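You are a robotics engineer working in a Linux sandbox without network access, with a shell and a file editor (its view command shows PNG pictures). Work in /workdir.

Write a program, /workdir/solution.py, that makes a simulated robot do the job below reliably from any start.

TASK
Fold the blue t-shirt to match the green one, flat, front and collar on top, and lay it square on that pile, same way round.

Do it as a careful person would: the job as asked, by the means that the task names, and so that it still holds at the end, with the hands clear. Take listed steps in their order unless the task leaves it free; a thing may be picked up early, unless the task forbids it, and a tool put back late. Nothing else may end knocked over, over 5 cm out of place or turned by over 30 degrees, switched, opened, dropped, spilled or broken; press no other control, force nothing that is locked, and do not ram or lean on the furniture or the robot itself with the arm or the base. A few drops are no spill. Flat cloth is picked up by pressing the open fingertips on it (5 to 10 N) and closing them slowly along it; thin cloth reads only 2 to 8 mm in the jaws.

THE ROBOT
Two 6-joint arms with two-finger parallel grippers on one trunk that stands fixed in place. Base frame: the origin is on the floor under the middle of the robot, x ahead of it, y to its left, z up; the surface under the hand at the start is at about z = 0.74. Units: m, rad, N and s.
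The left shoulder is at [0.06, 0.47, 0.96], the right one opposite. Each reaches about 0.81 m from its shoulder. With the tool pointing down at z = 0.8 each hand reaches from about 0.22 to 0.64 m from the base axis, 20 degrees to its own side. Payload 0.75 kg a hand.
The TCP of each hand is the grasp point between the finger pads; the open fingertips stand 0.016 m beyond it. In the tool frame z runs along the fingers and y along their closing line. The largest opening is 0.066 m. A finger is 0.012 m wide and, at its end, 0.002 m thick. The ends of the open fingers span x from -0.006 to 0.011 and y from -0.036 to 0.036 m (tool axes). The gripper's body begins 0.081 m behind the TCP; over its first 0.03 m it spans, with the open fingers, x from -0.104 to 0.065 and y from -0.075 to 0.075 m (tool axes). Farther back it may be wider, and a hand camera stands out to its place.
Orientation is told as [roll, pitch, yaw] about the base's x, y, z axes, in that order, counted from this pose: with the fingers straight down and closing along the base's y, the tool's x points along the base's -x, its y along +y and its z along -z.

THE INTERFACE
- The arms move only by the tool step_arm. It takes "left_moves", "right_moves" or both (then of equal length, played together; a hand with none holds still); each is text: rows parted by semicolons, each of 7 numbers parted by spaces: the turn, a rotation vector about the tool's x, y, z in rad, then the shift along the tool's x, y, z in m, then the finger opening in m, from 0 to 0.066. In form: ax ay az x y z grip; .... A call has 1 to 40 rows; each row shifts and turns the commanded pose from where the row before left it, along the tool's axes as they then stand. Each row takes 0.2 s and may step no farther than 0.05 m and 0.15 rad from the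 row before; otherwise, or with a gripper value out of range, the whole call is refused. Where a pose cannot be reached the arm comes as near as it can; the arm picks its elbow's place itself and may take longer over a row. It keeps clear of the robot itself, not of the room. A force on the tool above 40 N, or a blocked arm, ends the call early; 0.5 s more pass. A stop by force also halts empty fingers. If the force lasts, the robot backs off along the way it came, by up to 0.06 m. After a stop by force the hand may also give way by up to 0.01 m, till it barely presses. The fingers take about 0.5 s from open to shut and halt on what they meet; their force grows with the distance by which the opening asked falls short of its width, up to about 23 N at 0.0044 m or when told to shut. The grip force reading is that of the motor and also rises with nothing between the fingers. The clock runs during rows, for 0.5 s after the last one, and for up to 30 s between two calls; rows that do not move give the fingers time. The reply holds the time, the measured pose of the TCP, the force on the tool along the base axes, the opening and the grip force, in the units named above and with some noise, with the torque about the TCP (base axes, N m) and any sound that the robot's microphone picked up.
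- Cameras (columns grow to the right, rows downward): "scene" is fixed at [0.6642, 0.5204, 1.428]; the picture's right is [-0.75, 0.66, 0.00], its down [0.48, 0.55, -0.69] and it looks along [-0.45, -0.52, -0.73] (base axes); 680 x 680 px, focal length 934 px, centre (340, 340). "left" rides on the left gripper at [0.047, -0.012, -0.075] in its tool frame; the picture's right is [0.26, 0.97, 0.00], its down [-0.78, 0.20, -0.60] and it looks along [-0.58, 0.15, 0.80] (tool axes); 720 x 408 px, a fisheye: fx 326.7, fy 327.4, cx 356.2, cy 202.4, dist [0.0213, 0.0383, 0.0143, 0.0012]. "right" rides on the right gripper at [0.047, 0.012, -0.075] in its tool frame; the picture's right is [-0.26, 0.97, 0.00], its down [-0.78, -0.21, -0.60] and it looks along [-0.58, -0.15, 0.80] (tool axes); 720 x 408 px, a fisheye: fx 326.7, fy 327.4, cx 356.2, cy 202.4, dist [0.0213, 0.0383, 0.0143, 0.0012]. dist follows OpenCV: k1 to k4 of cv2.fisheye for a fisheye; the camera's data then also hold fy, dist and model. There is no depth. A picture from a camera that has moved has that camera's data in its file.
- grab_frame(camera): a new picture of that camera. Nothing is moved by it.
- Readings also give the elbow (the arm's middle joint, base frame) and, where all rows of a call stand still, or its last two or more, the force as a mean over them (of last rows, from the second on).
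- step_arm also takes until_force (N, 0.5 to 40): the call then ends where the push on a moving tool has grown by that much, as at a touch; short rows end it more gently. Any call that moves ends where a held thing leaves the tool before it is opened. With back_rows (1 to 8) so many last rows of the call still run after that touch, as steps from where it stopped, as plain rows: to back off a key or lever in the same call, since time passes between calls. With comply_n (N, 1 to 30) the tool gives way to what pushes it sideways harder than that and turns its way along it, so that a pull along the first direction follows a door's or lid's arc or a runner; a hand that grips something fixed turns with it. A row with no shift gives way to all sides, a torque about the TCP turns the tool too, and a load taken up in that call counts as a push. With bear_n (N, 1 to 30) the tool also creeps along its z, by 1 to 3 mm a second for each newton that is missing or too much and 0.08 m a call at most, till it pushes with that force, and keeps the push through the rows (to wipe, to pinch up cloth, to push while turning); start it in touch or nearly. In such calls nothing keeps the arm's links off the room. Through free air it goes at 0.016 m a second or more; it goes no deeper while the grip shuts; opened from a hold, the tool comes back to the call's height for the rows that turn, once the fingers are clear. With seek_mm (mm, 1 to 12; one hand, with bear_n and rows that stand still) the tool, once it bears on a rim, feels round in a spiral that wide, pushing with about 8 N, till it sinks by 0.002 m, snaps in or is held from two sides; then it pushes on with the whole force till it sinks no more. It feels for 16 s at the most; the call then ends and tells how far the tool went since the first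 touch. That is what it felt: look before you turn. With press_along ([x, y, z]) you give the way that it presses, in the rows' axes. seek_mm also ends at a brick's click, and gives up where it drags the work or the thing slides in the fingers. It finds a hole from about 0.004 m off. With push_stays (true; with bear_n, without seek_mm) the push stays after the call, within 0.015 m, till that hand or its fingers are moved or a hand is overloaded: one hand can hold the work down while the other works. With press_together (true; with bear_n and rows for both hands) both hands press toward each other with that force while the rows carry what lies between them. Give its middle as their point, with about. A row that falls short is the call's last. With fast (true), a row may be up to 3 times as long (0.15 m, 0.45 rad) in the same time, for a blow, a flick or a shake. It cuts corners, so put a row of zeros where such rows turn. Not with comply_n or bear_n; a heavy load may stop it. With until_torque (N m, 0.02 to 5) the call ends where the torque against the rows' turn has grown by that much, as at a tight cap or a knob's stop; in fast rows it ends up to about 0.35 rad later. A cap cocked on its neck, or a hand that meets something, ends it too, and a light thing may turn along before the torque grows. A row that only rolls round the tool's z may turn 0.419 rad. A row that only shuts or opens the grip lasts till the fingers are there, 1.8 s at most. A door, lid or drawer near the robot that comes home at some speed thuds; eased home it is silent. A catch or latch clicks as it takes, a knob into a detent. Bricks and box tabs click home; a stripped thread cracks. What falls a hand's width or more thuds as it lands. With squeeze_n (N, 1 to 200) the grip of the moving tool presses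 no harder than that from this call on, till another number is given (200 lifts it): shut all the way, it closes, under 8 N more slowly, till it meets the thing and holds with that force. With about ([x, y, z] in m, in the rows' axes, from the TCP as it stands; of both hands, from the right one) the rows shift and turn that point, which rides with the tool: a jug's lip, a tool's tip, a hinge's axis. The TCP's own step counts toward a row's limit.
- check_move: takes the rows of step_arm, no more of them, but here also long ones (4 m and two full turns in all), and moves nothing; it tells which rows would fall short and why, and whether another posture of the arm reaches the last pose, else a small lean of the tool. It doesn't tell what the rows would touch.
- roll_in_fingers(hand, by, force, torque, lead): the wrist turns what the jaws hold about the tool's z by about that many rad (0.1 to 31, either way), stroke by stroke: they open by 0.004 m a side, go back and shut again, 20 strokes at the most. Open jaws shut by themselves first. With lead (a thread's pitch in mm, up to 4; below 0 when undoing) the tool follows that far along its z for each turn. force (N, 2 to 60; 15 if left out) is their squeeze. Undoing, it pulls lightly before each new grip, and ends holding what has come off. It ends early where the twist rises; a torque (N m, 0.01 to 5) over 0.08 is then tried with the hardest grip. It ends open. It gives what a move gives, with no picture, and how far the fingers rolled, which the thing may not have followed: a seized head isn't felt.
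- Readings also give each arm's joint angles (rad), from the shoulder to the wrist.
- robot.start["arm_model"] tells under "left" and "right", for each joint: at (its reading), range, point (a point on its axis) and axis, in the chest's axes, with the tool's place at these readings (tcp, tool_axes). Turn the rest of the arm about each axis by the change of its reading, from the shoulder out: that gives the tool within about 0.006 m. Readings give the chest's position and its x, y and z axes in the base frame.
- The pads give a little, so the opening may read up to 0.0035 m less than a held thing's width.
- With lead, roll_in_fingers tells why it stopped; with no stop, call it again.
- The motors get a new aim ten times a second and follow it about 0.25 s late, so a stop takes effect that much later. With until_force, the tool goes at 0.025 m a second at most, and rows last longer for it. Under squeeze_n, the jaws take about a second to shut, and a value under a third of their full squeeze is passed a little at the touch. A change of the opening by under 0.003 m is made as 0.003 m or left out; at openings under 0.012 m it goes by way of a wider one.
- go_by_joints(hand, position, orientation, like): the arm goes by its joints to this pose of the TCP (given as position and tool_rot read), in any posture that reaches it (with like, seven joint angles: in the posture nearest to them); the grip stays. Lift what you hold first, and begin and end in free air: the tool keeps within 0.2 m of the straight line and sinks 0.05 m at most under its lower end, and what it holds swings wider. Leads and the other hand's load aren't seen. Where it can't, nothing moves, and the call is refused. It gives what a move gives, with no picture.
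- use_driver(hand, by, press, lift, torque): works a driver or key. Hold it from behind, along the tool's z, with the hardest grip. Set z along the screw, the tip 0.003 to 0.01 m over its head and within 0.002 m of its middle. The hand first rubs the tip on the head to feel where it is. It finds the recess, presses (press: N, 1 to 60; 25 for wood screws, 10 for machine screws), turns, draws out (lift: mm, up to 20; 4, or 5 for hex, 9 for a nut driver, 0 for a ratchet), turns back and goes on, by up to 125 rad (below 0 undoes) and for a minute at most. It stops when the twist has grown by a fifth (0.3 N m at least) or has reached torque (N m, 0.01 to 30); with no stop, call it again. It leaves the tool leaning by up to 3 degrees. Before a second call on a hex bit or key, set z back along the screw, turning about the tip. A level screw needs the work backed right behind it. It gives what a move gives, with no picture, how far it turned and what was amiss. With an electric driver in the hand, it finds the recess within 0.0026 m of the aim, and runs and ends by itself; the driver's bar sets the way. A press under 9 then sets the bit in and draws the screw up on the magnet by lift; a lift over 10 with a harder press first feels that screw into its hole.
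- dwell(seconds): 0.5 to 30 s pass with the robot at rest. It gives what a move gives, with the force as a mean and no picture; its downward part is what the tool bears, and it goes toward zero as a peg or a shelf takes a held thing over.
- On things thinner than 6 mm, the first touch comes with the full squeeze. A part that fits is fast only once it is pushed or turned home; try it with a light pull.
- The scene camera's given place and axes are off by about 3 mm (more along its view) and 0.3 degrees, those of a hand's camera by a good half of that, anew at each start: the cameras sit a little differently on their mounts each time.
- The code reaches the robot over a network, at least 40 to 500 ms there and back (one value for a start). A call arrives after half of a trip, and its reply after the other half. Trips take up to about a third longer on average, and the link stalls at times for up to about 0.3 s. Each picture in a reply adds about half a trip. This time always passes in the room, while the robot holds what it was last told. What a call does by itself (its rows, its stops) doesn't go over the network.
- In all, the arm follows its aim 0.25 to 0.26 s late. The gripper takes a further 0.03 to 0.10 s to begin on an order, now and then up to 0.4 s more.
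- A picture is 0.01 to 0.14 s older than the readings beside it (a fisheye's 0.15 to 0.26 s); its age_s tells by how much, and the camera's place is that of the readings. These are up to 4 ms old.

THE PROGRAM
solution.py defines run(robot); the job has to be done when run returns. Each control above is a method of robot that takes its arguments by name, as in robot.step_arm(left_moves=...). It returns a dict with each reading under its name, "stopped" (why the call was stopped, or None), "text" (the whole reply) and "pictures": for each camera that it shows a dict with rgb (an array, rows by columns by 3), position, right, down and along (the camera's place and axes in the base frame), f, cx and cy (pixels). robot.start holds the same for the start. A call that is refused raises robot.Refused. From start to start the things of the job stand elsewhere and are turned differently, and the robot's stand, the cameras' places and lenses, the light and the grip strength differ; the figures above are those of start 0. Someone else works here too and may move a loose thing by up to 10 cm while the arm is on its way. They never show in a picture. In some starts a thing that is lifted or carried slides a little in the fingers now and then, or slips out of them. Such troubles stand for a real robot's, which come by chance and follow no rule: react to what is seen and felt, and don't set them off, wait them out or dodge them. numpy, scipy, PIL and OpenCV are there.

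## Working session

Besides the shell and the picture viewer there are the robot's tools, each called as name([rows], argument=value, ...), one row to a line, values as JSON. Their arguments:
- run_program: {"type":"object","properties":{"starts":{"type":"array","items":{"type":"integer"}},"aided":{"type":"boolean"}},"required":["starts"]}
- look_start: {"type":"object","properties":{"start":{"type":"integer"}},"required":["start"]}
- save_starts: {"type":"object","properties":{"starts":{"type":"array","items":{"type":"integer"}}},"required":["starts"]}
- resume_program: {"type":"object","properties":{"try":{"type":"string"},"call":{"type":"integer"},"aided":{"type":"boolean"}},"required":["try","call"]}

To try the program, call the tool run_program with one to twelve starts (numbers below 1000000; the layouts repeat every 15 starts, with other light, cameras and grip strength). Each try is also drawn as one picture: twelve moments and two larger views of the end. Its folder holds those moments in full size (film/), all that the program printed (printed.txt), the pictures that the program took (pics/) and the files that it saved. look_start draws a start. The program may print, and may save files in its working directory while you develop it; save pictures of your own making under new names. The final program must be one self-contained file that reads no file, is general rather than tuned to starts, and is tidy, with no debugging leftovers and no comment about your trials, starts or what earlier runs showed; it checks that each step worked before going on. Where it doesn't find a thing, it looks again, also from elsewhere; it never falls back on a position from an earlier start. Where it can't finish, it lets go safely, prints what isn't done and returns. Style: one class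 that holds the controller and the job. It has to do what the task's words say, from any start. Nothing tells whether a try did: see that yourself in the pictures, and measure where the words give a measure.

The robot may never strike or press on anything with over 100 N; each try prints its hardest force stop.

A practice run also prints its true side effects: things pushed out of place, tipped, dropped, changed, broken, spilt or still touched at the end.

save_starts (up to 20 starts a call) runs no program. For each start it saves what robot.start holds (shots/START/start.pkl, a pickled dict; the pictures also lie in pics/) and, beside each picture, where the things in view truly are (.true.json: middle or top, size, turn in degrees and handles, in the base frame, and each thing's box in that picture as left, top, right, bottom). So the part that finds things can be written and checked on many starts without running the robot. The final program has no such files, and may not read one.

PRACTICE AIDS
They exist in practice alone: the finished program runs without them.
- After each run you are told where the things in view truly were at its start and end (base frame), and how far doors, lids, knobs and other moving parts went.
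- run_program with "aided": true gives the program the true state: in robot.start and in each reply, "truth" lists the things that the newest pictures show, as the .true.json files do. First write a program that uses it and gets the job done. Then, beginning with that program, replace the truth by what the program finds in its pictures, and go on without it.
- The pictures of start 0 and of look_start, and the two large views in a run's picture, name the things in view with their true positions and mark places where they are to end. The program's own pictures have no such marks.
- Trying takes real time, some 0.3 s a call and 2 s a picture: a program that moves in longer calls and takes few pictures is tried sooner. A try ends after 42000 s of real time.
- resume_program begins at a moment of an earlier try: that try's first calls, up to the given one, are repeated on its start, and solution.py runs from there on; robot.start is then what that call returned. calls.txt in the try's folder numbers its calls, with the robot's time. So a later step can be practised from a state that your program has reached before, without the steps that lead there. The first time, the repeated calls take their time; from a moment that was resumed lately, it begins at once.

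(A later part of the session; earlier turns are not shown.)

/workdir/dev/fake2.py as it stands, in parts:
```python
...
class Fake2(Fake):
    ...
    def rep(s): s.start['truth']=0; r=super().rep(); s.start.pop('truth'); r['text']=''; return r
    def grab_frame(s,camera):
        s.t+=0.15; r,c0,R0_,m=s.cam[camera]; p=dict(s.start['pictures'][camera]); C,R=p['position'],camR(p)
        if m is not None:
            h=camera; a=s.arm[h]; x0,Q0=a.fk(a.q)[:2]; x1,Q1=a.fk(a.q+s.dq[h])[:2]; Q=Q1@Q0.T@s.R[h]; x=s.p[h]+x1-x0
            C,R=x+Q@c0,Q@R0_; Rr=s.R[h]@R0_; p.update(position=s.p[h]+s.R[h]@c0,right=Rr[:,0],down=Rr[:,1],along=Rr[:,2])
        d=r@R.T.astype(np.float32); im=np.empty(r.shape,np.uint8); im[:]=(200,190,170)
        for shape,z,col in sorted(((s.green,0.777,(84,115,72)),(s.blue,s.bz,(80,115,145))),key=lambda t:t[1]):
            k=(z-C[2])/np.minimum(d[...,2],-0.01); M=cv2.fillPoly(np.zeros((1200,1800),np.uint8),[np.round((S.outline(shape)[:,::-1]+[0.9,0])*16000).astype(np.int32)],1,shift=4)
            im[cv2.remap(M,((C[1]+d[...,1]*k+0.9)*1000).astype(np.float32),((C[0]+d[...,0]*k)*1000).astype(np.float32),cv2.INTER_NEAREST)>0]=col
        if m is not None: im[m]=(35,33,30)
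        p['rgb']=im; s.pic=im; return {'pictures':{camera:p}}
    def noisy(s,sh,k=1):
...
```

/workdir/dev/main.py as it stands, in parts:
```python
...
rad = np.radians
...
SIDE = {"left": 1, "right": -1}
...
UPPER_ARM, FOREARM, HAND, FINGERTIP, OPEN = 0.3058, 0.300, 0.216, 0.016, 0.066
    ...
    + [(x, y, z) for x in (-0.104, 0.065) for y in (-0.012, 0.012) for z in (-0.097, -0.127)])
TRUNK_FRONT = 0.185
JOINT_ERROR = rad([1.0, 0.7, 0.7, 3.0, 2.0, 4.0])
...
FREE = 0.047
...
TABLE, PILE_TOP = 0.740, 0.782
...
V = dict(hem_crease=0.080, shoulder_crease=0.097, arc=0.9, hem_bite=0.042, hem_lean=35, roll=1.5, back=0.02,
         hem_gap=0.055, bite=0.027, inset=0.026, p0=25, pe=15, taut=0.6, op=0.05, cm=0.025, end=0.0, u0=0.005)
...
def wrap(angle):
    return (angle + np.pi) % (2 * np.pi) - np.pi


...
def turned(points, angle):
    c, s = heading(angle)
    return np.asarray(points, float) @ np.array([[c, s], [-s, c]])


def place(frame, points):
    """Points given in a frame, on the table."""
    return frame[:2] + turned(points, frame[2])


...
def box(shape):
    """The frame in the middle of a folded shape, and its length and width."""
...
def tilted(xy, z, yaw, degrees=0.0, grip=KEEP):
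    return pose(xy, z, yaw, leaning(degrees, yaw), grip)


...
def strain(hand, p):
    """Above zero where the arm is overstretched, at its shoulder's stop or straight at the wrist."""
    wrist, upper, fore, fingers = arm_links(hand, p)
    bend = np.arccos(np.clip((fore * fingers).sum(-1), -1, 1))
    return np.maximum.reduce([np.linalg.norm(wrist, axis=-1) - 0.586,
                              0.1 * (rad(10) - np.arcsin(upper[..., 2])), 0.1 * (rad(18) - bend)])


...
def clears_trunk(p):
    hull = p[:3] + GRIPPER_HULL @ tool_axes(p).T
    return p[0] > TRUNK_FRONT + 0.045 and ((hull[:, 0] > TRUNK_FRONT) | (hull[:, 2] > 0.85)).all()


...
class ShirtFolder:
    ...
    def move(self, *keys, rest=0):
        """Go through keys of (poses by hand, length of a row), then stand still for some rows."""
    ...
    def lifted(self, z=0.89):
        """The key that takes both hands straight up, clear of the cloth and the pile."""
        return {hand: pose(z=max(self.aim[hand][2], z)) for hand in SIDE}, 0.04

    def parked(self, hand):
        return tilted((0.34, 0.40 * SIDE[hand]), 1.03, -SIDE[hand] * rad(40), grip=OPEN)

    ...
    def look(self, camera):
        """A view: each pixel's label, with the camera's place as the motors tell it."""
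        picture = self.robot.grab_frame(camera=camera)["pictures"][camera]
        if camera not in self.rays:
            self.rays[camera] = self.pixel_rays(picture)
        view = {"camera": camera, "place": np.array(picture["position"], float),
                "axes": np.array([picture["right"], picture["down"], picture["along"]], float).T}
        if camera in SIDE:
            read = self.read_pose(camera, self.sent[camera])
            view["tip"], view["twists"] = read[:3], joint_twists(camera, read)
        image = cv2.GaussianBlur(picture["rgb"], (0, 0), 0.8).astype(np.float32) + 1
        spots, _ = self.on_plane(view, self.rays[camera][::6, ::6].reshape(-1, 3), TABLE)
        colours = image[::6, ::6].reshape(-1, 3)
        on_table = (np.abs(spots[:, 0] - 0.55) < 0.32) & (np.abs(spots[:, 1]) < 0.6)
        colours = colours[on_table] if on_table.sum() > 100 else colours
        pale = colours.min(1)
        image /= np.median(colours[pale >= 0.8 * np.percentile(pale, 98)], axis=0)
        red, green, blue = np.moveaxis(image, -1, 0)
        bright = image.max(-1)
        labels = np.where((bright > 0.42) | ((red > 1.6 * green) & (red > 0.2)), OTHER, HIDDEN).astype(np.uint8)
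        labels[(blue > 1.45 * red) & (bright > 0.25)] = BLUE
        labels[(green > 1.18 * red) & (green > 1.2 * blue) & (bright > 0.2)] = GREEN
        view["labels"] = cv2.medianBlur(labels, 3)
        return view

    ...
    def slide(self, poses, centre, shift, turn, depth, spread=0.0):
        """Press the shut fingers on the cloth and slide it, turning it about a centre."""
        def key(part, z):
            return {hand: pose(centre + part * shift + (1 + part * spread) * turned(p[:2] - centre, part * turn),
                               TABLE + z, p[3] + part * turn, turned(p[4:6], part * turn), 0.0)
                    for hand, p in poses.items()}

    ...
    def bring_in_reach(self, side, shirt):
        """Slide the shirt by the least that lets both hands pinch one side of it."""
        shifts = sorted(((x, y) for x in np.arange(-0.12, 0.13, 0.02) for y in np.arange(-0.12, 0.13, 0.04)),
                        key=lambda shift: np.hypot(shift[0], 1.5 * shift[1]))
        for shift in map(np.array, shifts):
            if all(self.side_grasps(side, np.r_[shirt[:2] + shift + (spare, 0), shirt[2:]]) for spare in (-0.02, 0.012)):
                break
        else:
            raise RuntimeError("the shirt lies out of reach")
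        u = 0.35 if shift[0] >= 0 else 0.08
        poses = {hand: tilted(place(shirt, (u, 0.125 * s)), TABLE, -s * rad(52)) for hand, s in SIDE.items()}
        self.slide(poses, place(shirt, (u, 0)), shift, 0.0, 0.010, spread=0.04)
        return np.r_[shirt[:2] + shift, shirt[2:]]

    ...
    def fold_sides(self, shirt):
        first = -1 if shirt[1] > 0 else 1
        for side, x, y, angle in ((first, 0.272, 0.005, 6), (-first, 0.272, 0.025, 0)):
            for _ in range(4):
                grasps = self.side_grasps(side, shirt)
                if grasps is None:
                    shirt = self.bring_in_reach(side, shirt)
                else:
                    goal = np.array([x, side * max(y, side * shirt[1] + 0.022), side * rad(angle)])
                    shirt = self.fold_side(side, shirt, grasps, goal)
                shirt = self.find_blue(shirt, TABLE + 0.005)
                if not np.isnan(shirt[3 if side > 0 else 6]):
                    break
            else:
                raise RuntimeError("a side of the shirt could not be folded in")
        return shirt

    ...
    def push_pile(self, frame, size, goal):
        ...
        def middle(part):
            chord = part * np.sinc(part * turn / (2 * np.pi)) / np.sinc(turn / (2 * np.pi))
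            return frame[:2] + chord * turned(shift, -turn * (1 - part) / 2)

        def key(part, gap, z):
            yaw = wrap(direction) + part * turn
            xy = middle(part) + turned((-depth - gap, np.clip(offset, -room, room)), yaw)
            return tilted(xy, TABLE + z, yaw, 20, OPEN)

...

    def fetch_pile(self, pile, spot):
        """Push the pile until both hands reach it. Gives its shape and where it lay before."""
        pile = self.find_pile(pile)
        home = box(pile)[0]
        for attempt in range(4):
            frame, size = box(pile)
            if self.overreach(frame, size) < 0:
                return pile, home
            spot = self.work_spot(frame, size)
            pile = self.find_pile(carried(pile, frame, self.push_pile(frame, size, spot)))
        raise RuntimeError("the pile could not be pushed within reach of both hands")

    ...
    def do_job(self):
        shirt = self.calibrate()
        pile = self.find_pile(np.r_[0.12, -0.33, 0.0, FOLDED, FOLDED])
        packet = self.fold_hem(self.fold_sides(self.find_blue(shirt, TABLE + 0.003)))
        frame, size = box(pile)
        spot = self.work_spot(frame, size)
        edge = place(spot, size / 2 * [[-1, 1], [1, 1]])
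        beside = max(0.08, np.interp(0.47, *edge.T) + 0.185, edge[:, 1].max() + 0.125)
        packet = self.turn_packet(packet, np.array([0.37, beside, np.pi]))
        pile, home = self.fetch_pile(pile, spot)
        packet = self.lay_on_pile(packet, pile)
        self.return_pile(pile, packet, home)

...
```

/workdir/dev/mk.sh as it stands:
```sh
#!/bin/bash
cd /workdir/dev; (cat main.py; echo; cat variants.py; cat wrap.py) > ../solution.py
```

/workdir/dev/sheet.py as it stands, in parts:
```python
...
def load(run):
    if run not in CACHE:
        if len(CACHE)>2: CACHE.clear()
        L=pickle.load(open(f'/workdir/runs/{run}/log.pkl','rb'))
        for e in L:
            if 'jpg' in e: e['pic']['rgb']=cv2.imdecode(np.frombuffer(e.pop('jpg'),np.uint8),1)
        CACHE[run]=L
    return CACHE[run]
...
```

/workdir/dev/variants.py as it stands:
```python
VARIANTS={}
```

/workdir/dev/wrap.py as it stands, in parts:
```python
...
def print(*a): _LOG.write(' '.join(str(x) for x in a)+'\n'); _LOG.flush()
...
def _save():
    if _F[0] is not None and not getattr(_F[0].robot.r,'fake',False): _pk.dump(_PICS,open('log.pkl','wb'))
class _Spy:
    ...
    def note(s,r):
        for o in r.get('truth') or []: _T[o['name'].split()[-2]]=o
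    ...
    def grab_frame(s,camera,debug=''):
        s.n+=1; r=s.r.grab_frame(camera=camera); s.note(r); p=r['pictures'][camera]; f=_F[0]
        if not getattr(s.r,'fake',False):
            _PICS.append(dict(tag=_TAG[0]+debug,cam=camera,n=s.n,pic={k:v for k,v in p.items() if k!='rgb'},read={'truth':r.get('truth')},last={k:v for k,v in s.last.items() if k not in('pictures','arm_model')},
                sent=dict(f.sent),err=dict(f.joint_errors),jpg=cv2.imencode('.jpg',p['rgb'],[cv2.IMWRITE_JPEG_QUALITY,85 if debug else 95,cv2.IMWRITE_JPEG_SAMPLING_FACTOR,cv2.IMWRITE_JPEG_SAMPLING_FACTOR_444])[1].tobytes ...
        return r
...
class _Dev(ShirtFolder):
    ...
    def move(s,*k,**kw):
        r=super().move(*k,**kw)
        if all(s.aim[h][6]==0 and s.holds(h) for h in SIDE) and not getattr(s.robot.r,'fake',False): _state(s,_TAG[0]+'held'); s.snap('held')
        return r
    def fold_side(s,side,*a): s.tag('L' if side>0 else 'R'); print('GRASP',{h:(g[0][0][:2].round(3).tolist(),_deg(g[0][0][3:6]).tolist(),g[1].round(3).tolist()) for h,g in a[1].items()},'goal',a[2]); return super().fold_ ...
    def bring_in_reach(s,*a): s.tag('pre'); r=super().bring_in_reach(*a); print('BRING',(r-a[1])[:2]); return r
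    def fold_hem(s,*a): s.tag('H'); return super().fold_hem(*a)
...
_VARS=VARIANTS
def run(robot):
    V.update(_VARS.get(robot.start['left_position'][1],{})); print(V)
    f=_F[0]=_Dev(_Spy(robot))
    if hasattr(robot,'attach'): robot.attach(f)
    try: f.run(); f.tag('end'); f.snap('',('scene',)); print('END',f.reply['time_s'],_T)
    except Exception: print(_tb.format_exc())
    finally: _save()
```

```bash
cd /workdir/dev; python3 - <<'EOF'
s=open('main.py').read()
old=s[s.index("        def key(part, gap, z):\n            yaw = wrap(direction)"):s.index("    def fetch_pile")]
new='''        def key(hand, part, gap, z):
            yaw = wrap(direction) + part * turn
            xy = middle(part) + turned((-depth - gap, np.clip(offset, -room, room)), yaw)
            options = np.array([tilted(xy, TABLE + z, yaw, tilt, OPEN) for tilt in range(-4, 41, 2)])
            return options[np.argmin(np.maximum(strain(hand, options), 0) + 0.001 * np.abs(np.arange(len(options)) - 12))]

        parts = np.linspace(0, 1, int(np.linalg.norm(shift) / 0.018) + 2)
        ways = {hand: [key(hand, part, 0.003, 0.008) for part in parts] for hand in ("right", "left")}
        reached = {hand: np.argmin([strain(hand, p) < 0.03 and clears_trunk(p) for p in way] + [False])
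                   for hand, way in ways.items()}
        hand, other = sorted(reached, key=lambda name: -reached[name])
        if reached[hand] < 2:
            return frame
        part = parts[reached[hand] - 1]
        if self.move(self.lifted(0.92), ({other: self.parked(other)}, FREE),
                     *[({hand: key(hand, 0, 0.04, z)}, step) for z, step in ((0.16, FREE), (0.05, 0.04), (0.005, 0.02))]):
            self.move(*[({hand: p}, 0.02) for p in ways[hand][:reached[hand]]])
        self.move(({hand: key(hand, part, 0.03, 0.012)}, 0.02), ({hand: key(hand, part, 0.04, 0.16)}, 0.04))
        return np.r_[middle(part), frame[2] + part * turn]

'''
s=s.replace(old,new)
s=s.replace('''    def fetch_pile(self, pile, spot):''','''    def fetch_pile(self, pile):''').replace("for attempt in range(4):\n            frame, size = box(pile)","for _ in range(4):\n            frame, size = box(pile)").replace("self.fetch_pile(pile, spot)","self.fetch_pile(pile)")
old=s[s.index("        u = 0.35 if shift[0] >= 0 else 0.08"):s.index("        self.slide(poses, place(shirt, (u, 0))")]
new='''        u, widths = (0.335, np.arange(0.125, 0.21, 0.01)) if shift[0] >= 0 else (0.08, [0.125])
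        for v in widths:
            poses = {hand: tilted(place(shirt, (u, v * s)), TABLE, -s * rad(52)) for hand, s in SIDE.items()}
            if all(strain(hand, p + np.r_[shift, np.zeros(5)]) < 0.10 for hand, p in poses.items()):
                break
'''
s=s.replace(old,new)
s=s.replace("TRUNK_FRONT = 0.185","TRUNK_FRONT = 0.190").replace("p[0] > TRUNK_FRONT + 0.045","p[0] > TRUNK_FRONT + 0.04")
open('main.py','w').write(s)
EOF
./mk.sh; python3 fake2.py 1 3 10 11 13 2>&1 | tail -40;  grep -E "=====|GRASP|BRING|Not done|Traceback|Error|PUSH|TURN" log.txt | cut -c1-220
```

```text
1 time 224 cpu 5
!! 3 t=54.6 hands 0.04 [0.363 0.051 0.932] [ 0.573 -0.025  0.936]
3 time 211 cpu 5
10 time 208 cpu 5
!! 11 t=165.8 hands 0.039 [ 0.428 -0.111  0.971] [ 0.446 -0.256  0.971]
!! 11 t=168.0 hands 0.04 [ 0.301 -0.123  0.84 ] [ 0.32  -0.272  0.837]
!! 11 t=170.5 hands 0.04 [ 0.295 -0.124  0.825] [ 0.315 -0.273  0.823]
11 time 200 cpu 4
13 time 207 cpu 5
===== 1 {'left': [0.3, 0.3, 0.1, -3.3, 1.2, 1.3], 'right': [-0.5, 0.2, 0.1, 0.7, 0.0, 1.6]} [0.299 0.064 0.201] [ 0.572 -0.359 -0.384]
BRING [-0.02  0.  ]
GRASP {'left': ([0.32, -0.087], [-34.6, 8.2, -5.7], [0.03, 0.137]), 'right': ([0.66, -0.11], [26.1, 30.5, 15.0], [0.331, 0.228])} goal [ 0.272 -0.005 -0.105]
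GRASP {'left': ([0.649, 0.202], [-22.4, 16.6, -6.9], [0.331, 0.228]), 'right': ([0.312, 0.159], [48.3, 18.6, 20.9], [0.032, 0.14])} goal [0.272 0.025 0.   ]
TURN goal [0.37  0.158 3.142]
PUSH [ 0.572 -0.359] -21.9 goal [ 0.478 -0.122] 5.0 expect [ 0.478 -0.122] 5.0
PUSH [ 0.491 -0.128] 4.1 goal [ 0.485 -0.109] 2.5 expect [ 0.485 -0.109] 2.5
PUSH [ 0.497 -0.105] 4.0 goal [ 0.572 -0.359] -21.9 expect [ 0.572 -0.359] -21.9
===== 3 {'left': [1.8, -1.0, 0.2, -1.4, -0.6, -0.6], 'right': [-1.8, -0.1, -0.3, 8.3, 0.3, -1.1]} [ 0.204  0.199 -0.066] [ 0.457 -0.265 -0.384]
BRING [0.06 0.  ]
GRASP {'left': ([0.26, 0.05], [-51.2, 0.0, -0.0], [0.03, 0.137]), 'right': ([0.582, -0.071], [14.6, 21.3, 5.5], [0.33, 0.229])} goal [ 0.272 -0.005 -0.105]
GRASP {'left': ([0.643, 0.205], [-22.4, 14.8, -6.1], [0.331, 0.228]), 'right': ([0.306, 0.162], [48.3, 18.6, 20.9], [0.032, 0.14])} goal [0.272 0.025 0.   ]
TURN goal [0.37  0.126 3.142]
PUSH [ 0.456 -0.265] -21.9 goal [ 0.434 -0.168] 5.1 expect [ 0.434 -0.168] 5.1
PUSH [ 0.428 -0.169] 6.9 goal [ 0.456 -0.265] -21.9 expect [ 0.456 -0.265] -21.9
===== 10 {'left': [-1.0, -0.3, -0.3, 0.7, -0.3, 0.4], 'right': [0.8, 0.3, 0.2, -1.1, -1.0, -2.4]} [ 0.231  0.235 -0.288] [ 0.421 -0.257  0.017]
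BRING [0.06 0.  ]
GRASP {'left': ([0.254, 0.095], [-58.5, -4.2, 6.8], [0.028, 0.136]), 'right': ([0.541, -0.095], [2.2, 8.0, 0.3], [0.33, 0.229])} goal [ 0.272 -0.005 -0.105]
GRASP {'left': ([0.65, 0.202], [-25.9, 16.2, -7.9], [0.331, 0.228]), 'right': ([0.31, 0.18], [49.8, 23.2, 27.5], [0.033, 0.141])} goal [0.272 0.044 0.   ]
TURN goal [0.37  0.081 3.142]
PUSH [ 0.421 -0.257] 0.9 goal [ 0.396 -0.213] 10.0 expect [ 0.396 -0.213] 10.0
PUSH [ 0.395 -0.224] 10.4 goal [ 0.421 -0.257] 0.9 expect [ 0.421 -0.257] 0.9
===== 11 {'left': [0.0, 0.5, 0.5, -1.3, -0.4, -1.6], 'right': [0.5, -0.0, 0.3, -4.6, 2.0, -0.3]} [ 0.253  0.158 -0.174] [ 0.454 -0.301 -0.332]
GRASP {'left': ([0.239, 0.003], [-40.0, -6.1, 5.1], [0.026, 0.133]), 'right': ([0.546, -0.144], [5.7, 0.0, 0.0], [0.331, 0.228])} goal [ 0.272 -0.005 -0.105]
GRASP {'left': ([0.65, 0.201], [-22.7, 16.6, -6.9], [0.331, 0.228]), 'right': ([0.313, 0.159], [48.0, 18.7, 20.8], [0.032, 0.14])} goal [0.272 0.025 0.   ]
TURN goal [0.37  0.103 3.142]
PUSH [ 0.453 -0.301] -19.1 goal [ 0.417 -0.181] 5.0 expect [ 0.417 -0.181] 5.0
PUSH [ 0.41 -0.19] 5.1 goal [ 0.453 -0.301] -19.1 expect [ 0.453 -0.301] -19.1
===== 13 {'left': [1.6, -1.2, 0.4, 0.2, 1.7, 1.2], 'right': [1.6, 0.0, -0.2, 1.5, 0.6, -1.1]} [ 0.237  0.24  -0.123] [ 0.394 -0.259  0.105]
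BRING [0.04 0.  ]
GRASP {'left': ([0.274, 0.077], [-50.5, 0.0, -0.0], [0.03, 0.137]), 'right': ([0.597, -0.039], [20.2, 30.0, 11.1], [0.329, 0.229])} goal [ 0.272 -0.005 -0.105]
GRASP {'left': ([0.654, 0.198], [-25.9, 18.0, -8.7], [0.331, 0.228]), 'right': ([0.314, 0.176], [49.8, 21.9, 26.0], [0.033, 0.141])} goal [0.272 0.04  0.   ]
TURN goal [0.37  0.08  3.142]
PUSH [ 0.393 -0.26 ] 5.8 goal [ 0.395 -0.22 ] 12.5 expect [ 0.395 -0.22 ] 12.5
PUSH [ 0.402 -0.218] 11.8 goal [ 0.393 -0.26 ] 5.8 expect [ 0.393 -0.26 ] 5.8
```

```bash
cd /workdir/dev; ls -la ../runs/01[01]*/log.pkl; python3 - <<'EOF'
from sheet import *
for r in ('011_start0','010_start3'):
    L=load(r); print(r,[(e['tag'],e['cam'][0]) for e in L]); print(L[0].keys(), L[0]['read'].keys())
EOF
```

```text
-rw-r--r-- 1 agent agent 23359021 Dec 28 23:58 ../runs/010_start3/log.pkl
-rw-r--r-- 1 agent agent  2437447 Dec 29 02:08 ../runs/011_start0/log.pkl
-rw-r--r-- 1 agent agent  2619571 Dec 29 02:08 ../runs/011_start12/log.pkl
-rw-r--r-- 1 agent agent  2386983 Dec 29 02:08 ../runs/011_start3/log.pkl
-rw-r--r-- 1 agent agent  3015606 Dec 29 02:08 ../runs/011_start5/log.pkl
-rw-r--r-- 1 agent agent  2611066 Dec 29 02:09 ../runs/011_start6/log.pkl
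-rw-r--r-- 1 agent agent  2950682 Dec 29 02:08 ../runs/011_start8/log.pkl
011_start0 [('start', 's'), ('start', 'r'), ('start', 'l'), ('l0', 'l'), ('l1', 'l'), ('l2', 'l'), ('l3', 'l'), ('l4', 'l'), ('l5', 'l'), ('l6', 'l'), ('l7', 'l'), ('l8', 'l'), ('l9', 'l'), ('l10', 'l'), ('l11', 'l'), ('l12', 'l'), ('l13', 'l'), ('r0', 'r'), ('r1', 'r'), ('r2', 'r'), ('r3', 'r'), ('r4', 'r'), ('r5', 'r'), ('r6', 'r'), ('r7', 'r'), ('r8', 'r'), ('r9', 'r'), ('r10', 'r'), ('r11', 'r'), ('r12', 'r'), ('r13', 'r'), ('end', 's')]
dict_keys(['tag', 'cam', 'pic', 'read', 'last']) dict_keys(['stopped', 'text', 'time_s', 'left_position', 'left_tool_rot', 'left_ft_force', 'left_ft_torque', 'left_opening', 'left_grasp_force', 'left_joint angles', 'left_elbow', 'right_position', 'right_tool_rot', 'right_ft_force', 'right_ft_torque', 'right_opening', 'right_grasp_force', 'right_joint angles', 'right_elbow', 'chest position', 'chest axes', 'truth', 'arm_model'])
010_start3 [('start', 's'), ('start', 'r'), ('start', 'l'), ('first', 's'), ('first', 'l'), ('first', 'r'), ('second', 's'), ('second', 'l'), ('second', 'r'), ('Rhover', 'r'), ('Rhover', 'l'), ('Rxhover', 'r'), ('Rxhover', 'l'), ('Rxxhover', 'r'), ('Rdrag', 's'), ('Rdrag', 'l'), ('Rdrag', 'r'), ('Rdown', 's'), ('Rdown', 'l'), ('Rdown', 'r'), ('Rlook', 's'), ('Rlook', 'l'), ('Rlook', 'r')]
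dict_keys(['tag', 'cam', 'pic', 'read', 'last']) dict_keys(['truth'])
```

```bash
cd /workdir/dev; python3 - <<'EOF'
s=open('main.py').read()
s=s.replace('''        picture = self.robot.grab_frame(camera=camera)["pictures"][camera]
''','''        self.reply = self.robot.grab_frame(camera=camera)
        picture = self.reply["pictures"][camera]
''')
open('main.py','w').write(s)
s=open('fake2.py').read()
s=s.replace("return {'pictures':{camera:p}}","return {**s.rep(),'pictures':{camera:p}}")
open('fake2.py','w').write(s)
s=open('wrap.py').read()
s=s.replace("    def bring_in_reach(s,*a)","    def fold_sides(s,*a):\n        if V.get('stop')=='look': raise RuntimeError('stop')\n        return super().fold_sides(*a)\n    def bring_in_reach(s,*a)")
s=s.replace("V.update(_VARS.get(robot","V.update(_VARS.get('all',{})); V.update(_VARS.get(robot")
s=s.replace("s.n+=1; r=s.r.grab_frame(camera=camera); s.note(r);","s.n+=1; s.last=r=s.r.grab_frame(camera=camera); s.note(r);")
s=s.replace("if k not in('pictures','arm_model')","if k not in('pictures','arm_model','truth')")
open('wrap.py','w').write(s)
EOF
echo "VARIANTS={'all':dict(stop='look')}" > variants.py; ./mk.sh; python3 fake2.py 1; tail -5 log.txt | cut -c1-300
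```

```text
1 time 30 cpu 1
FIT cal blue 2 fr=[0.299, 0.064] 11.5 cuts=[nan, nan, nan, nan, nan, nan] t=24.3 w=1 c=21
Not done: stop
  caldown    c=21 t=24.3 w=1 l tip=[0.508, 0.334, 1.03] rot=[-90, 0, 0] err=[0, 0, 0] F=[-0.5, 0.0, 0.2] o=0.066
  caldown    c=21 t=24.3 w=1 r tip=[0.463, -0.112, 1.03] rot=[90, 6, 5] err=[0, 0, 0] F=[0.1, -0.2, 0.2] o=0.066
END 29.9 {}
```

run_program(starts=[15,16,17,18,19,20,21,22,25,27,28,29], aided=true)

```text
start 15: the program crashed; ended at 0 s after 0 calls; force stops 0; side effects: none; picture: runs/012_start15/film.png
truly, at the start (base frame, m): blue t-shirt middle [0.522, 0.172, 0.742], its own corners (two of the hem, then the upper outer ends) [[0.268, 0.043, 0.742], [0.319, 0.372, 0.742], [0.675, 0.403, 0.743], [0.596, -0.095, 0.743]], the middle of its top edge [0.722, 0.141, 0.742], 100% lying open; folded green t-shirt middle [0.499, -0.256, 0.771], turned -83.0 degrees; folded red t-shirt middle [0.501, -0.26, 0.75], turned -85.0 degrees
truly, at the end (base frame, m): blue t-shirt middle [0.522, 0.172, 0.742], its own corners (two of the hem, then the upper outer ends) [[0.268, 0.043, 0.742], [0.319, 0.372, 0.742], [0.675, 0.403, 0.743], [0.596, -0.095, 0.743]], the middle of its top edge [0.722, 0.141, 0.742], 100% lying open; folded green t-shirt middle [0.499, -0.256, 0.771], turned -83.0 degrees; folded red t-shirt middle [0.501, -0.26, 0.75], turned -85.0 degrees
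Traceback (most recent call last):
  File "solution.py", line 912, in run
    if hasattr(robot,'attach'): robot.attach(f)
                                ~~~~~~~~~~~~^^^
TypeError: Robot.__getattr__.<locals>.call() takes 0 positional arguments but 1 was given

start 16: the program crashed; ended at 0 s after 0 calls; force stops 0; side effects: none; picture: runs/012_start16/film.png
truly, at the start (base frame, m): blue t-shirt middle [0.526, 0.11, 0.742], its own corners (two of the hem, then the upper outer ends) [[0.332, -0.099, 0.742], [0.266, 0.227, 0.742], [0.588, 0.38, 0.743], [0.689, -0.114, 0.743]], the middle of its top edge [0.725, 0.151, 0.742], 100% lying open
truly, at the end (base frame, m): blue t-shirt middle [0.526, 0.11, 0.742], its own corners (two of the hem, then the upper outer ends) [[0.332, -0.099, 0.742], [0.266, 0.227, 0.742], [0.588, 0.38, 0.743], [0.689, -0.114, 0.743]], the middle of its top edge [0.725, 0.151, 0.742], 100% lying open
Traceback (most recent call last):
  File "solution.py", line 912, in run
    if hasattr(robot,'attach'): robot.attach(f)
                                ~~~~~~~~~~~~^^^
TypeError: Robot.__getattr__.<locals>.call() takes 0 positional arguments but 1 was given

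start 17: the program crashed; ended at 0 s after 0 calls; force stops 0; side effects: none; picture: runs/012_start17/film.png
truly, at the start (base frame, m): blue t-shirt middle [0.522, 0.084, 0.742], its own corners (two of the hem, then the upper outer ends) [[0.25, -0.001, 0.742], [0.354, 0.315, 0.742], [0.71, 0.288, 0.743], [0.552, -0.192, 0.743]], the middle of its top edge [0.714, 0.02, 0.742], 100% lying open; folded green t-shirt middle [0.411, -0.404, 0.771], turned -82.0 degrees; folded red t-shirt middle [0.413, -0.408, 0.75], turned -85.0 degrees
truly, at the end (base frame, m): blue t-shirt middle [0.522, 0.084, 0.742], its own corners (two of the hem, then the upper outer ends) [[0.25, -0.001, 0.742], [0.354, 0.315, 0.742], [0.71, 0.288, 0.743], [0.552, -0.192, 0.743]], the middle of its top edge [0.714, 0.02, 0.742], 100% lying open; folded green t-shirt middle [0.411, -0.404, 0.771], turned -82.0 degrees; folded red t-shirt middle [0.413, -0.408, 0.75], turned -85.0 degrees
Traceback (most recent call last):
  File "solution.py", line 912, in run
    if hasattr(robot,'attach'): robot.attach(f)
                                ~~~~~~~~~~~~^^^
TypeError: Robot.__getattr__.<locals>.call() takes 0 positional arguments but 1 was given

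start 18: the program crashed; ended at 0 s after 0 calls; force stops 0; side effects: none; picture: runs/012_start18/film.png
truly, at the start (base frame, m): blue t-shirt middle [0.435, 0.184, 0.742], its own corners (two of the hem, then the upper outer ends) [[0.193, 0.033, 0.742], [0.215, 0.365, 0.742], [0.566, 0.428, 0.743], [0.533, -0.076, 0.743]], the middle of its top edge [0.637, 0.17, 0.742], 100% lying open; folded green t-shirt middle [0.457, -0.265, 0.771], turned -112.0 degrees; folded red t-shirt middle [0.451, -0.268, 0.75], turned -115.0 degrees
truly, at the end (base frame, m): blue t-shirt middle [0.435, 0.184, 0.742], its own corners (two of the hem, then the upper outer ends) [[0.193, 0.033, 0.742], [0.215, 0.365, 0.742], [0.566, 0.428, 0.743], [0.533, -0.076, 0.743]], the middle of its top edge [0.637, 0.17, 0.742], 100% lying open; folded green t-shirt middle [0.457, -0.265, 0.771], turned -112.0 degrees; folded red t-shirt middle [0.451, -0.268, 0.75], turned -115.0 degrees
Traceback (most recent call last):
  File "solution.py", line 912, in run
    if hasattr(robot,'attach'): robot.attach(f)
                                ~~~~~~~~~~~~^^^
TypeError: Robot.__getattr__.<locals>.call() takes 0 positional arguments but 1 was given

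start 19: the program crashed; ended at 0 s after 0 calls; force stops 0; side effects: none; picture: runs/012_start19/film.png
truly, at the start (base frame, m): blue t-shirt middle [0.481, 0.144, 0.742], its own corners (two of the hem, then the upper outer ends) [[0.291, -0.069, 0.742], [0.219, 0.256, 0.742], [0.538, 0.416, 0.743], [0.648, -0.077, 0.743]], the middle of its top edge [0.679, 0.188, 0.742], 100% lying open; folded green t-shirt middle [0.378, -0.325, 0.771], turned -99.0 degrees; folded red t-shirt middle [0.375, -0.339, 0.75], turned -101.0 degrees
truly, at the end (base frame, m): blue t-shirt middle [0.481, 0.144, 0.742], its own corners (two of the hem, then the upper outer ends) [[0.291, -0.069, 0.742], [0.219, 0.256, 0.742], [0.538, 0.416, 0.743], [0.648, -0.077, 0.743]], the middle of its top edge [0.679, 0.188, 0.742], 100% lying open; folded green t-shirt middle [0.378, -0.325, 0.771], turned -99.0 degrees; folded red t-shirt middle [0.375, -0.339, 0.75], turned -101.0 degrees
Traceback (most recent call last):
  File "solution.py", line 912, in run
    if hasattr(robot,'attach'): robot.attach(f)
                                ~~~~~~~~~~~~^^^
TypeError: Robot.__getattr__.<locals>.call() takes 0 positional arguments but 1 was given

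start 20: the program crashed; ended at 0 s after 0 calls; force stops 0; side effects: none; picture: runs/012_start20/film.png
truly, at the start (base frame, m): blue t-shirt middle [0.427, -0.062, 0.742], its own corners (two of the hem, then the upper outer ends) [[0.185, -0.212, 0.742], [0.207, 0.12, 0.742], [0.559, 0.182, 0.743], [0.524, -0.321, 0.743]], the middle of its top edge [0.629, -0.075, 0.742], 100% lying open; folded green t-shirt middle [0.44, -0.46, 0.771], turned -59.0 degrees; folded red t-shirt middle [0.442, -0.471, 0.75], turned -62.0 degrees
truly, at the end (base frame, m): blue t-shirt middle [0.427, -0.062, 0.742], its own corners (two of the hem, then the upper outer ends) [[0.185, -0.212, 0.742], [0.207, 0.12, 0.742], [0.559, 0.182, 0.743], [0.524, -0.321, 0.743]], the middle of its top edge [0.629, -0.075, 0.742], 100% lying open; folded green t-shirt middle [0.44, -0.46, 0.771], turned -59.0 degrees; folded red t-shirt middle [0.442, -0.471, 0.75], turned -62.0 degrees
Traceback (most recent call last):
  File "solution.py", line 912, in run
    if hasattr(robot,'attach'): robot.attach(f)
                                ~~~~~~~~~~~~^^^
TypeError: Robot.__getattr__.<locals>.call() takes 0 positional arguments but 1 was given

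start 21: the program crashed; ended at 0 s after 0 calls; force stops 0; side effects: none; picture: runs/012_start21/film.png
truly, at the start (base frame, m): blue t-shirt middle [0.441, 0.127, 0.742], its own corners (two of the hem, then the upper outer ends) [[0.216, -0.048, 0.742], [0.203, 0.284, 0.742], [0.546, 0.384, 0.743], [0.566, -0.12, 0.743]], the middle of its top edge [0.644, 0.135, 0.742], 100% lying open; folded green t-shirt middle [0.468, -0.355, 0.771], turned -76.0 degrees; folded red t-shirt middle [0.47, -0.357, 0.75], turned -79.0 degrees
truly, at the end (base frame, m): blue t-shirt middle [0.441, 0.127, 0.742], its own corners (two of the hem, then the upper outer ends) [[0.216, -0.048, 0.742], [0.203, 0.284, 0.742], [0.546, 0.384, 0.743], [0.566, -0.12, 0.743]], the middle of its top edge [0.644, 0.135, 0.742], 100% lying open; folded green t-shirt middle [0.468, -0.355, 0.771], turned -76.0 degrees; folded red t-shirt middle [0.47, -0.357, 0.75], turned -79.0 degrees
Traceback (most recent call last):
  File "solution.py", line 912, in run
    if hasattr(robot,'attach'): robot.attach(f)
                                ~~~~~~~~~~~~^^^
TypeError: Robot.__getattr__.<locals>.call() takes 0 positional arguments but 1 was given

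start 22: the program crashed; ended at 0 s after 0 calls; force stops 0; side effects: none; picture: runs/012_start22/film.png
truly, at the start (base frame, m): blue t-shirt middle [0.43, 0.061, 0.742], its own corners (two of the hem, then the upper outer ends) [[0.186, -0.086, 0.742], [0.213, 0.246, 0.742], [0.565, 0.303, 0.743], [0.524, -0.2, 0.743]], the middle of its top edge [0.632, 0.045, 0.742], 100% lying open
truly, at the end (base frame, m): blue t-shirt middle [0.43, 0.061, 0.742], its own corners (two of the hem, then the upper outer ends) [[0.186, -0.086, 0.742], [0.213, 0.246, 0.742], [0.565, 0.303, 0.743], [0.524, -0.2, 0.743]], the middle of its top edge [0.632, 0.045, 0.742], 100% lying open
Traceback (most recent call last):
  File "solution.py", line 912, in run
    if hasattr(robot,'attach'): robot.attach(f)
                                ~~~~~~~~~~~~^^^
TypeError: Robot.__getattr__.<locals>.call() takes 0 positional arguments but 1 was given

start 25: the program crashed; ended at 0 s after 0 calls; force stops 0; side effects: none; picture: runs/012_start25/film.png
truly, at the start (base frame, m): blue t-shirt middle [0.453, 0.169, 0.742], its own corners (two of the hem, then the upper outer ends) [[0.184, 0.075, 0.742], [0.278, 0.395, 0.742], [0.635, 0.379, 0.743], [0.491, -0.105, 0.743]], the middle of its top edge [0.647, 0.112, 0.742], 100% lying open; folded green t-shirt middle [0.421, -0.257, 0.771], turned -89.0 degrees; folded red t-shirt middle [0.42, -0.266, 0.75], turned -92.0 degrees
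truly, at the end (base frame, m): blue t-shirt middle [0.453, 0.169, 0.742], its own corners (two of the hem, then the upper outer ends) [[0.184, 0.075, 0.742], [0.278, 0.395, 0.742], [0.635, 0.379, 0.743], [0.491, -0.105, 0.743]], the middle of its top edge [0.647, 0.112, 0.742], 100% lying open; folded green t-shirt middle [0.421, -0.257, 0.771], turned -89.0 degrees; folded red t-shirt middle [0.42, -0.266, 0.75], turned -92.0 degrees
Traceback (most recent call last):
  File "solution.py", line 912, in run
    if hasattr(robot,'attach'): robot.attach(f)
                                ~~~~~~~~~~~~^^^
TypeError: Robot.__getattr__.<locals>.call() takes 0 positional arguments but 1 was given

start 27: the program crashed; ended at 0 s after 0 calls; force stops 0; side effects: none; picture: runs/012_start27/film.png
truly, at the start (base frame, m): blue t-shirt middle [0.502, 0.113, 0.742], its own corners (two of the hem, then the upper outer ends) [[0.288, -0.075, 0.742], [0.256, 0.256, 0.742], [0.591, 0.374, 0.742], [0.641, -0.128, 0.743]], the middle of its top edge [0.704, 0.132, 0.742], 100% lying open; folded green t-shirt middle [0.514, -0.313, 0.771], turned -92.0 degrees; folded red t-shirt middle [0.513, -0.324, 0.75], turned -95.0 degrees
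truly, at the end (base frame, m): blue t-shirt middle [0.502, 0.113, 0.742], its own corners (two of the hem, then the upper outer ends) [[0.288, -0.075, 0.742], [0.256, 0.256, 0.742], [0.591, 0.374, 0.742], [0.641, -0.128, 0.743]], the middle of its top edge [0.704, 0.132, 0.742], 100% lying open; folded green t-shirt middle [0.514, -0.313, 0.771], turned -92.0 degrees; folded red t-shirt middle [0.513, -0.324, 0.75], turned -95.0 degrees
Traceback (most recent call last):
  File "solution.py", line 912, in run
    if hasattr(robot,'attach'): robot.attach(f)
                                ~~~~~~~~~~~~^^^
TypeError: Robot.__getattr__.<locals>.call() takes 0 positional arguments but 1 was given

start 28: the program crashed; ended at 0 s after 0 calls; force stops 0; side effects: none; picture: runs/012_start28/film.png
truly, at the start (base frame, m): blue t-shirt middle [0.467, 0.211, 0.742], its own corners (two of the hem, then the upper outer ends) [[0.217, 0.075, 0.742], [0.258, 0.405, 0.742], [0.612, 0.447, 0.743], [0.55, -0.053, 0.743]], the middle of its top edge [0.668, 0.186, 0.742], 100% lying open; folded green t-shirt middle [0.394, -0.259, 0.771], turned -84.0 degrees; folded red t-shirt middle [0.396, -0.264, 0.75], turned -87.0 degrees
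truly, at the end (base frame, m): blue t-shirt middle [0.467, 0.211, 0.742], its own corners (two of the hem, then the upper outer ends) [[0.217, 0.075, 0.742], [0.258, 0.405, 0.742], [0.612, 0.447, 0.743], [0.55, -0.053, 0.743]], the middle of its top edge [0.668, 0.186, 0.742], 100% lying open; folded green t-shirt middle [0.394, -0.259, 0.771], turned -84.0 degrees; folded red t-shirt middle [0.396, -0.264, 0.75], turned -87.0 degrees
Traceback (most recent call last):
  File "solution.py", line 912, in run
    if hasattr(robot,'attach'): robot.attach(f)
                                ~~~~~~~~~~~~^^^
TypeError: Robot.__getattr__.<locals>.call() takes 0 positional arguments but 1 was given

start 29: the program crashed; ended at 0 s after 0 calls; force stops 0; side effects: none; picture: runs/012_start29/film.png
truly, at the start (base frame, m): blue t-shirt middle [0.435, 0.058, 0.742], its own corners (two of the hem, then the upper outer ends) [[0.206, -0.112, 0.742], [0.201, 0.221, 0.742], [0.545, 0.312, 0.743], [0.554, -0.192, 0.743]], the middle of its top edge [0.638, 0.061, 0.742], 100% lying open
truly, at the end (base frame, m): blue t-shirt middle [0.435, 0.058, 0.742], its own corners (two of the hem, then the upper outer ends) [[0.206, -0.112, 0.742], [0.201, 0.221, 0.742], [0.545, 0.312, 0.743], [0.554, -0.192, 0.743]], the middle of its top edge [0.638, 0.061, 0.742], 100% lying open
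Traceback (most recent call last):
  File "solution.py", line 912, in run
    if hasattr(robot,'attach'): robot.attach(f)
                                ~~~~~~~~~~~~^^^
TypeError: Robot.__getattr__.<locals>.call() takes 0 positional arguments but 1 was given
```

```bash
cd /workdir/dev; python3 - <<'EOF'
s=open('wrap.py').read()
s=s.replace("getattr(_F[0].robot.r,'fake',False)","_FAKE").replace("getattr(s.r,'fake',False)","_FAKE").replace("getattr(s.robot.r,'fake',False)","_FAKE")
s=s.replace("def run(robot):\n","def run(robot):\n    global _FAKE; _FAKE=type(robot).__name__=='Fake2'\n").replace("if hasattr(robot,'attach')","if _FAKE")
open('wrap.py','w').write(s)
EOF
grep -n "fake" wrap.py; ./mk.sh; python3 fake2.py 1
```

```text
1 time 30 cpu 1
```

run_program(starts=[15,16,17,18,19,20,22,25], aided=true)

```text
start 15: the program ran to its end; ended at 4 s after 3 calls; force stops 0; side effects: none; picture: runs/013_start15/film.png
truly, at the start (base frame, m): blue t-shirt middle [0.522, 0.172, 0.742], its own corners (two of the hem, then the upper outer ends) [[0.268, 0.043, 0.742], [0.319, 0.372, 0.742], [0.675, 0.403, 0.743], [0.596, -0.095, 0.743]], the middle of its top edge [0.722, 0.141, 0.742], 100% lying open; folded green t-shirt middle [0.499, -0.256, 0.771], turned -83.0 degrees; folded red t-shirt middle [0.501, -0.26, 0.75], turned -85.0 degrees
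truly, at the end (base frame, m): blue t-shirt middle [0.522, 0.172, 0.742], its own corners (two of the hem, then the upper outer ends) [[0.268, 0.043, 0.742], [0.319, 0.372, 0.742], [0.675, 0.403, 0.743], [0.596, -0.095, 0.743]], the middle of its top edge [0.722, 0.141, 0.742], 100% lying open; folded green t-shirt middle [0.499, -0.256, 0.771], turned -83.0 degrees; folded red t-shirt middle [0.501, -0.26, 0.75], turned -85.0 degrees

start 16: the program ran to its end; ended at 4 s after 3 calls; force stops 0; side effects: none; picture: runs/013_start16/film.png
truly, at the start (base frame, m): blue t-shirt middle [0.526, 0.11, 0.742], its own corners (two of the hem, then the upper outer ends) [[0.332, -0.099, 0.742], [0.266, 0.227, 0.742], [0.588, 0.38, 0.743], [0.689, -0.114, 0.743]], the middle of its top edge [0.725, 0.151, 0.742], 100% lying open
truly, at the end (base frame, m): blue t-shirt middle [0.526, 0.11, 0.742], its own corners (two of the hem, then the upper outer ends) [[0.332, -0.099, 0.742], [0.266, 0.227, 0.742], [0.588, 0.38, 0.743], [0.689, -0.114, 0.743]], the middle of its top edge [0.725, 0.151, 0.742], 100% lying open; folded green t-shirt middle [0.572, -0.359, 0.771], turned -112.0 degrees; folded red t-shirt middle [0.566, -0.362, 0.75], turned -114.0 degrees

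start 17: the program ran to its end; ended at 4 s after 3 calls; force stops 0; side effects: none; picture: runs/013_start17/film.png
truly, at the start (base frame, m): blue t-shirt middle [0.522, 0.084, 0.742], its own corners (two of the hem, then the upper outer ends) [[0.25, -0.001, 0.742], [0.354, 0.315, 0.742], [0.71, 0.288, 0.743], [0.552, -0.192, 0.743]], the middle of its top edge [0.714, 0.02, 0.742], 100% lying open; folded green t-shirt middle [0.411, -0.404, 0.771], turned -82.0 degrees; folded red t-shirt middle [0.413, -0.408, 0.75], turned -85.0 degrees
truly, at the end (base frame, m): blue t-shirt middle [0.522, 0.084, 0.742], its own corners (two of the hem, then the upper outer ends) [[0.25, -0.001, 0.742], [0.354, 0.315, 0.742], [0.71, 0.288, 0.743], [0.552, -0.192, 0.743]], the middle of its top edge [0.714, 0.02, 0.742], 100% lying open; folded green t-shirt middle [0.411, -0.404, 0.771], turned -82.0 degrees; folded red t-shirt middle [0.413, -0.408, 0.75], turned -85.0 degrees

start 18: the program ran to its end; ended at 4 s after 3 calls; force stops 0; side effects: none; picture: runs/013_start18/film.png
truly, at the start (base frame, m): blue t-shirt middle [0.435, 0.184, 0.742], its own corners (two of the hem, then the upper outer ends) [[0.193, 0.033, 0.742], [0.215, 0.365, 0.742], [0.566, 0.428, 0.743], [0.533, -0.076, 0.743]], the middle of its top edge [0.637, 0.17, 0.742], 100% lying open; folded green t-shirt middle [0.457, -0.265, 0.771], turned -112.0 degrees; folded red t-shirt middle [0.451, -0.268, 0.75], turned -115.0 degrees
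truly, at the end (base frame, m): blue t-shirt middle [0.435, 0.184, 0.742], its own corners (two of the hem, then the upper outer ends) [[0.193, 0.033, 0.742], [0.215, 0.365, 0.742], [0.566, 0.428, 0.743], [0.533, -0.076, 0.743]], the middle of its top edge [0.637, 0.17, 0.742], 100% lying open; folded green t-shirt middle [0.457, -0.265, 0.771], turned -112.0 degrees; folded red t-shirt middle [0.451, -0.268, 0.75], turned -115.0 degrees

start 19: the program ran to its end; ended at 3 s after 3 calls; force stops 0; side effects: none; picture: runs/013_start19/film.png
truly, at the start (base frame, m): blue t-shirt middle [0.481, 0.144, 0.742], its own corners (two of the hem, then the upper outer ends) [[0.291, -0.069, 0.742], [0.219, 0.256, 0.742], [0.538, 0.416, 0.743], [0.648, -0.077, 0.743]], the middle of its top edge [0.679, 0.188, 0.742], 100% lying open; folded green t-shirt middle [0.378, -0.325, 0.771], turned -99.0 degrees; folded red t-shirt middle [0.375, -0.339, 0.75], turned -101.0 degrees
truly, at the end (base frame, m): blue t-shirt middle [0.481, 0.144, 0.742], its own corners (two of the hem, then the upper outer ends) [[0.291, -0.069, 0.742], [0.219, 0.256, 0.742], [0.538, 0.416, 0.743], [0.648, -0.077, 0.743]], the middle of its top edge [0.679, 0.188, 0.742], 100% lying open; folded green t-shirt middle [0.378, -0.325, 0.771], turned -99.0 degrees; folded red t-shirt middle [0.375, -0.339, 0.75], turned -101.0 degrees

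start 20: the program ran to its end; ended at 5 s after 3 calls; force stops 0; side effects: none; picture: runs/013_start20/film.png
truly, at the start (base frame, m): blue t-shirt middle [0.427, -0.062, 0.742], its own corners (two of the hem, then the upper outer ends) [[0.185, -0.212, 0.742], [0.207, 0.12, 0.742], [0.559, 0.182, 0.743], [0.524, -0.321, 0.743]], the middle of its top edge [0.629, -0.075, 0.742], 100% lying open; folded green t-shirt middle [0.44, -0.46, 0.771], turned -59.0 degrees; folded red t-shirt middle [0.442, -0.471, 0.75], turned -62.0 degrees
truly, at the end (base frame, m): blue t-shirt middle [0.427, -0.062, 0.742], its own corners (two of the hem, then the upper outer ends) [[0.185, -0.212, 0.742], [0.207, 0.12, 0.742], [0.559, 0.182, 0.743], [0.524, -0.321, 0.743]], the middle of its top edge [0.629, -0.075, 0.742], 100% lying open; folded green t-shirt middle [0.44, -0.46, 0.771], turned -59.0 degrees

start 22: the program ran to its end; ended at 5 s after 3 calls; force stops 0; side effects: none; picture: runs/013_start22/film.png
truly, at the start (base frame, m): blue t-shirt middle [0.43, 0.061, 0.742], its own corners (two of the hem, then the upper outer ends) [[0.186, -0.086, 0.742], [0.213, 0.246, 0.742], [0.565, 0.303, 0.743], [0.524, -0.2, 0.743]], the middle of its top edge [0.632, 0.045, 0.742], 100% lying open
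truly, at the end (base frame, m): blue t-shirt middle [0.43, 0.061, 0.742], its own corners (two of the hem, then the upper outer ends) [[0.186, -0.086, 0.742], [0.213, 0.246, 0.742], [0.565, 0.303, 0.743], [0.524, -0.2, 0.743]], the middle of its top edge [0.632, 0.045, 0.742], 100% lying open; folded green t-shirt middle [0.467, -0.42, 0.771], turned -102.0 degrees; folded red t-shirt middle [0.463, -0.431, 0.75], turned -105.0 degrees

start 25: the program ran to its end; ended at 4 s after 3 calls; force stops 0; side effects: none; picture: runs/013_start25/film.png
truly, at the start (base frame, m): blue t-shirt middle [0.453, 0.169, 0.742], its own corners (two of the hem, then the upper outer ends) [[0.184, 0.075, 0.742], [0.278, 0.395, 0.742], [0.635, 0.379, 0.743], [0.491, -0.105, 0.743]], the middle of its top edge [0.647, 0.112, 0.742], 100% lying open; folded green t-shirt middle [0.421, -0.257, 0.771], turned -89.0 degrees; folded red t-shirt middle [0.42, -0.266, 0.75], turned -92.0 degrees
truly, at the end (base frame, m): blue t-shirt middle [0.453, 0.169, 0.742], its own corners (two of the hem, then the upper outer ends) [[0.184, 0.075, 0.742], [0.278, 0.395, 0.742], [0.635, 0.379, 0.743], [0.491, -0.105, 0.743]], the middle of its top edge [0.647, 0.112, 0.742], 100% lying open; folded green t-shirt middle [0.421, -0.257, 0.771], turned -89.0 degrees; folded red t-shirt middle [0.42, -0.266, 0.75], turned -92.0 degrees
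```

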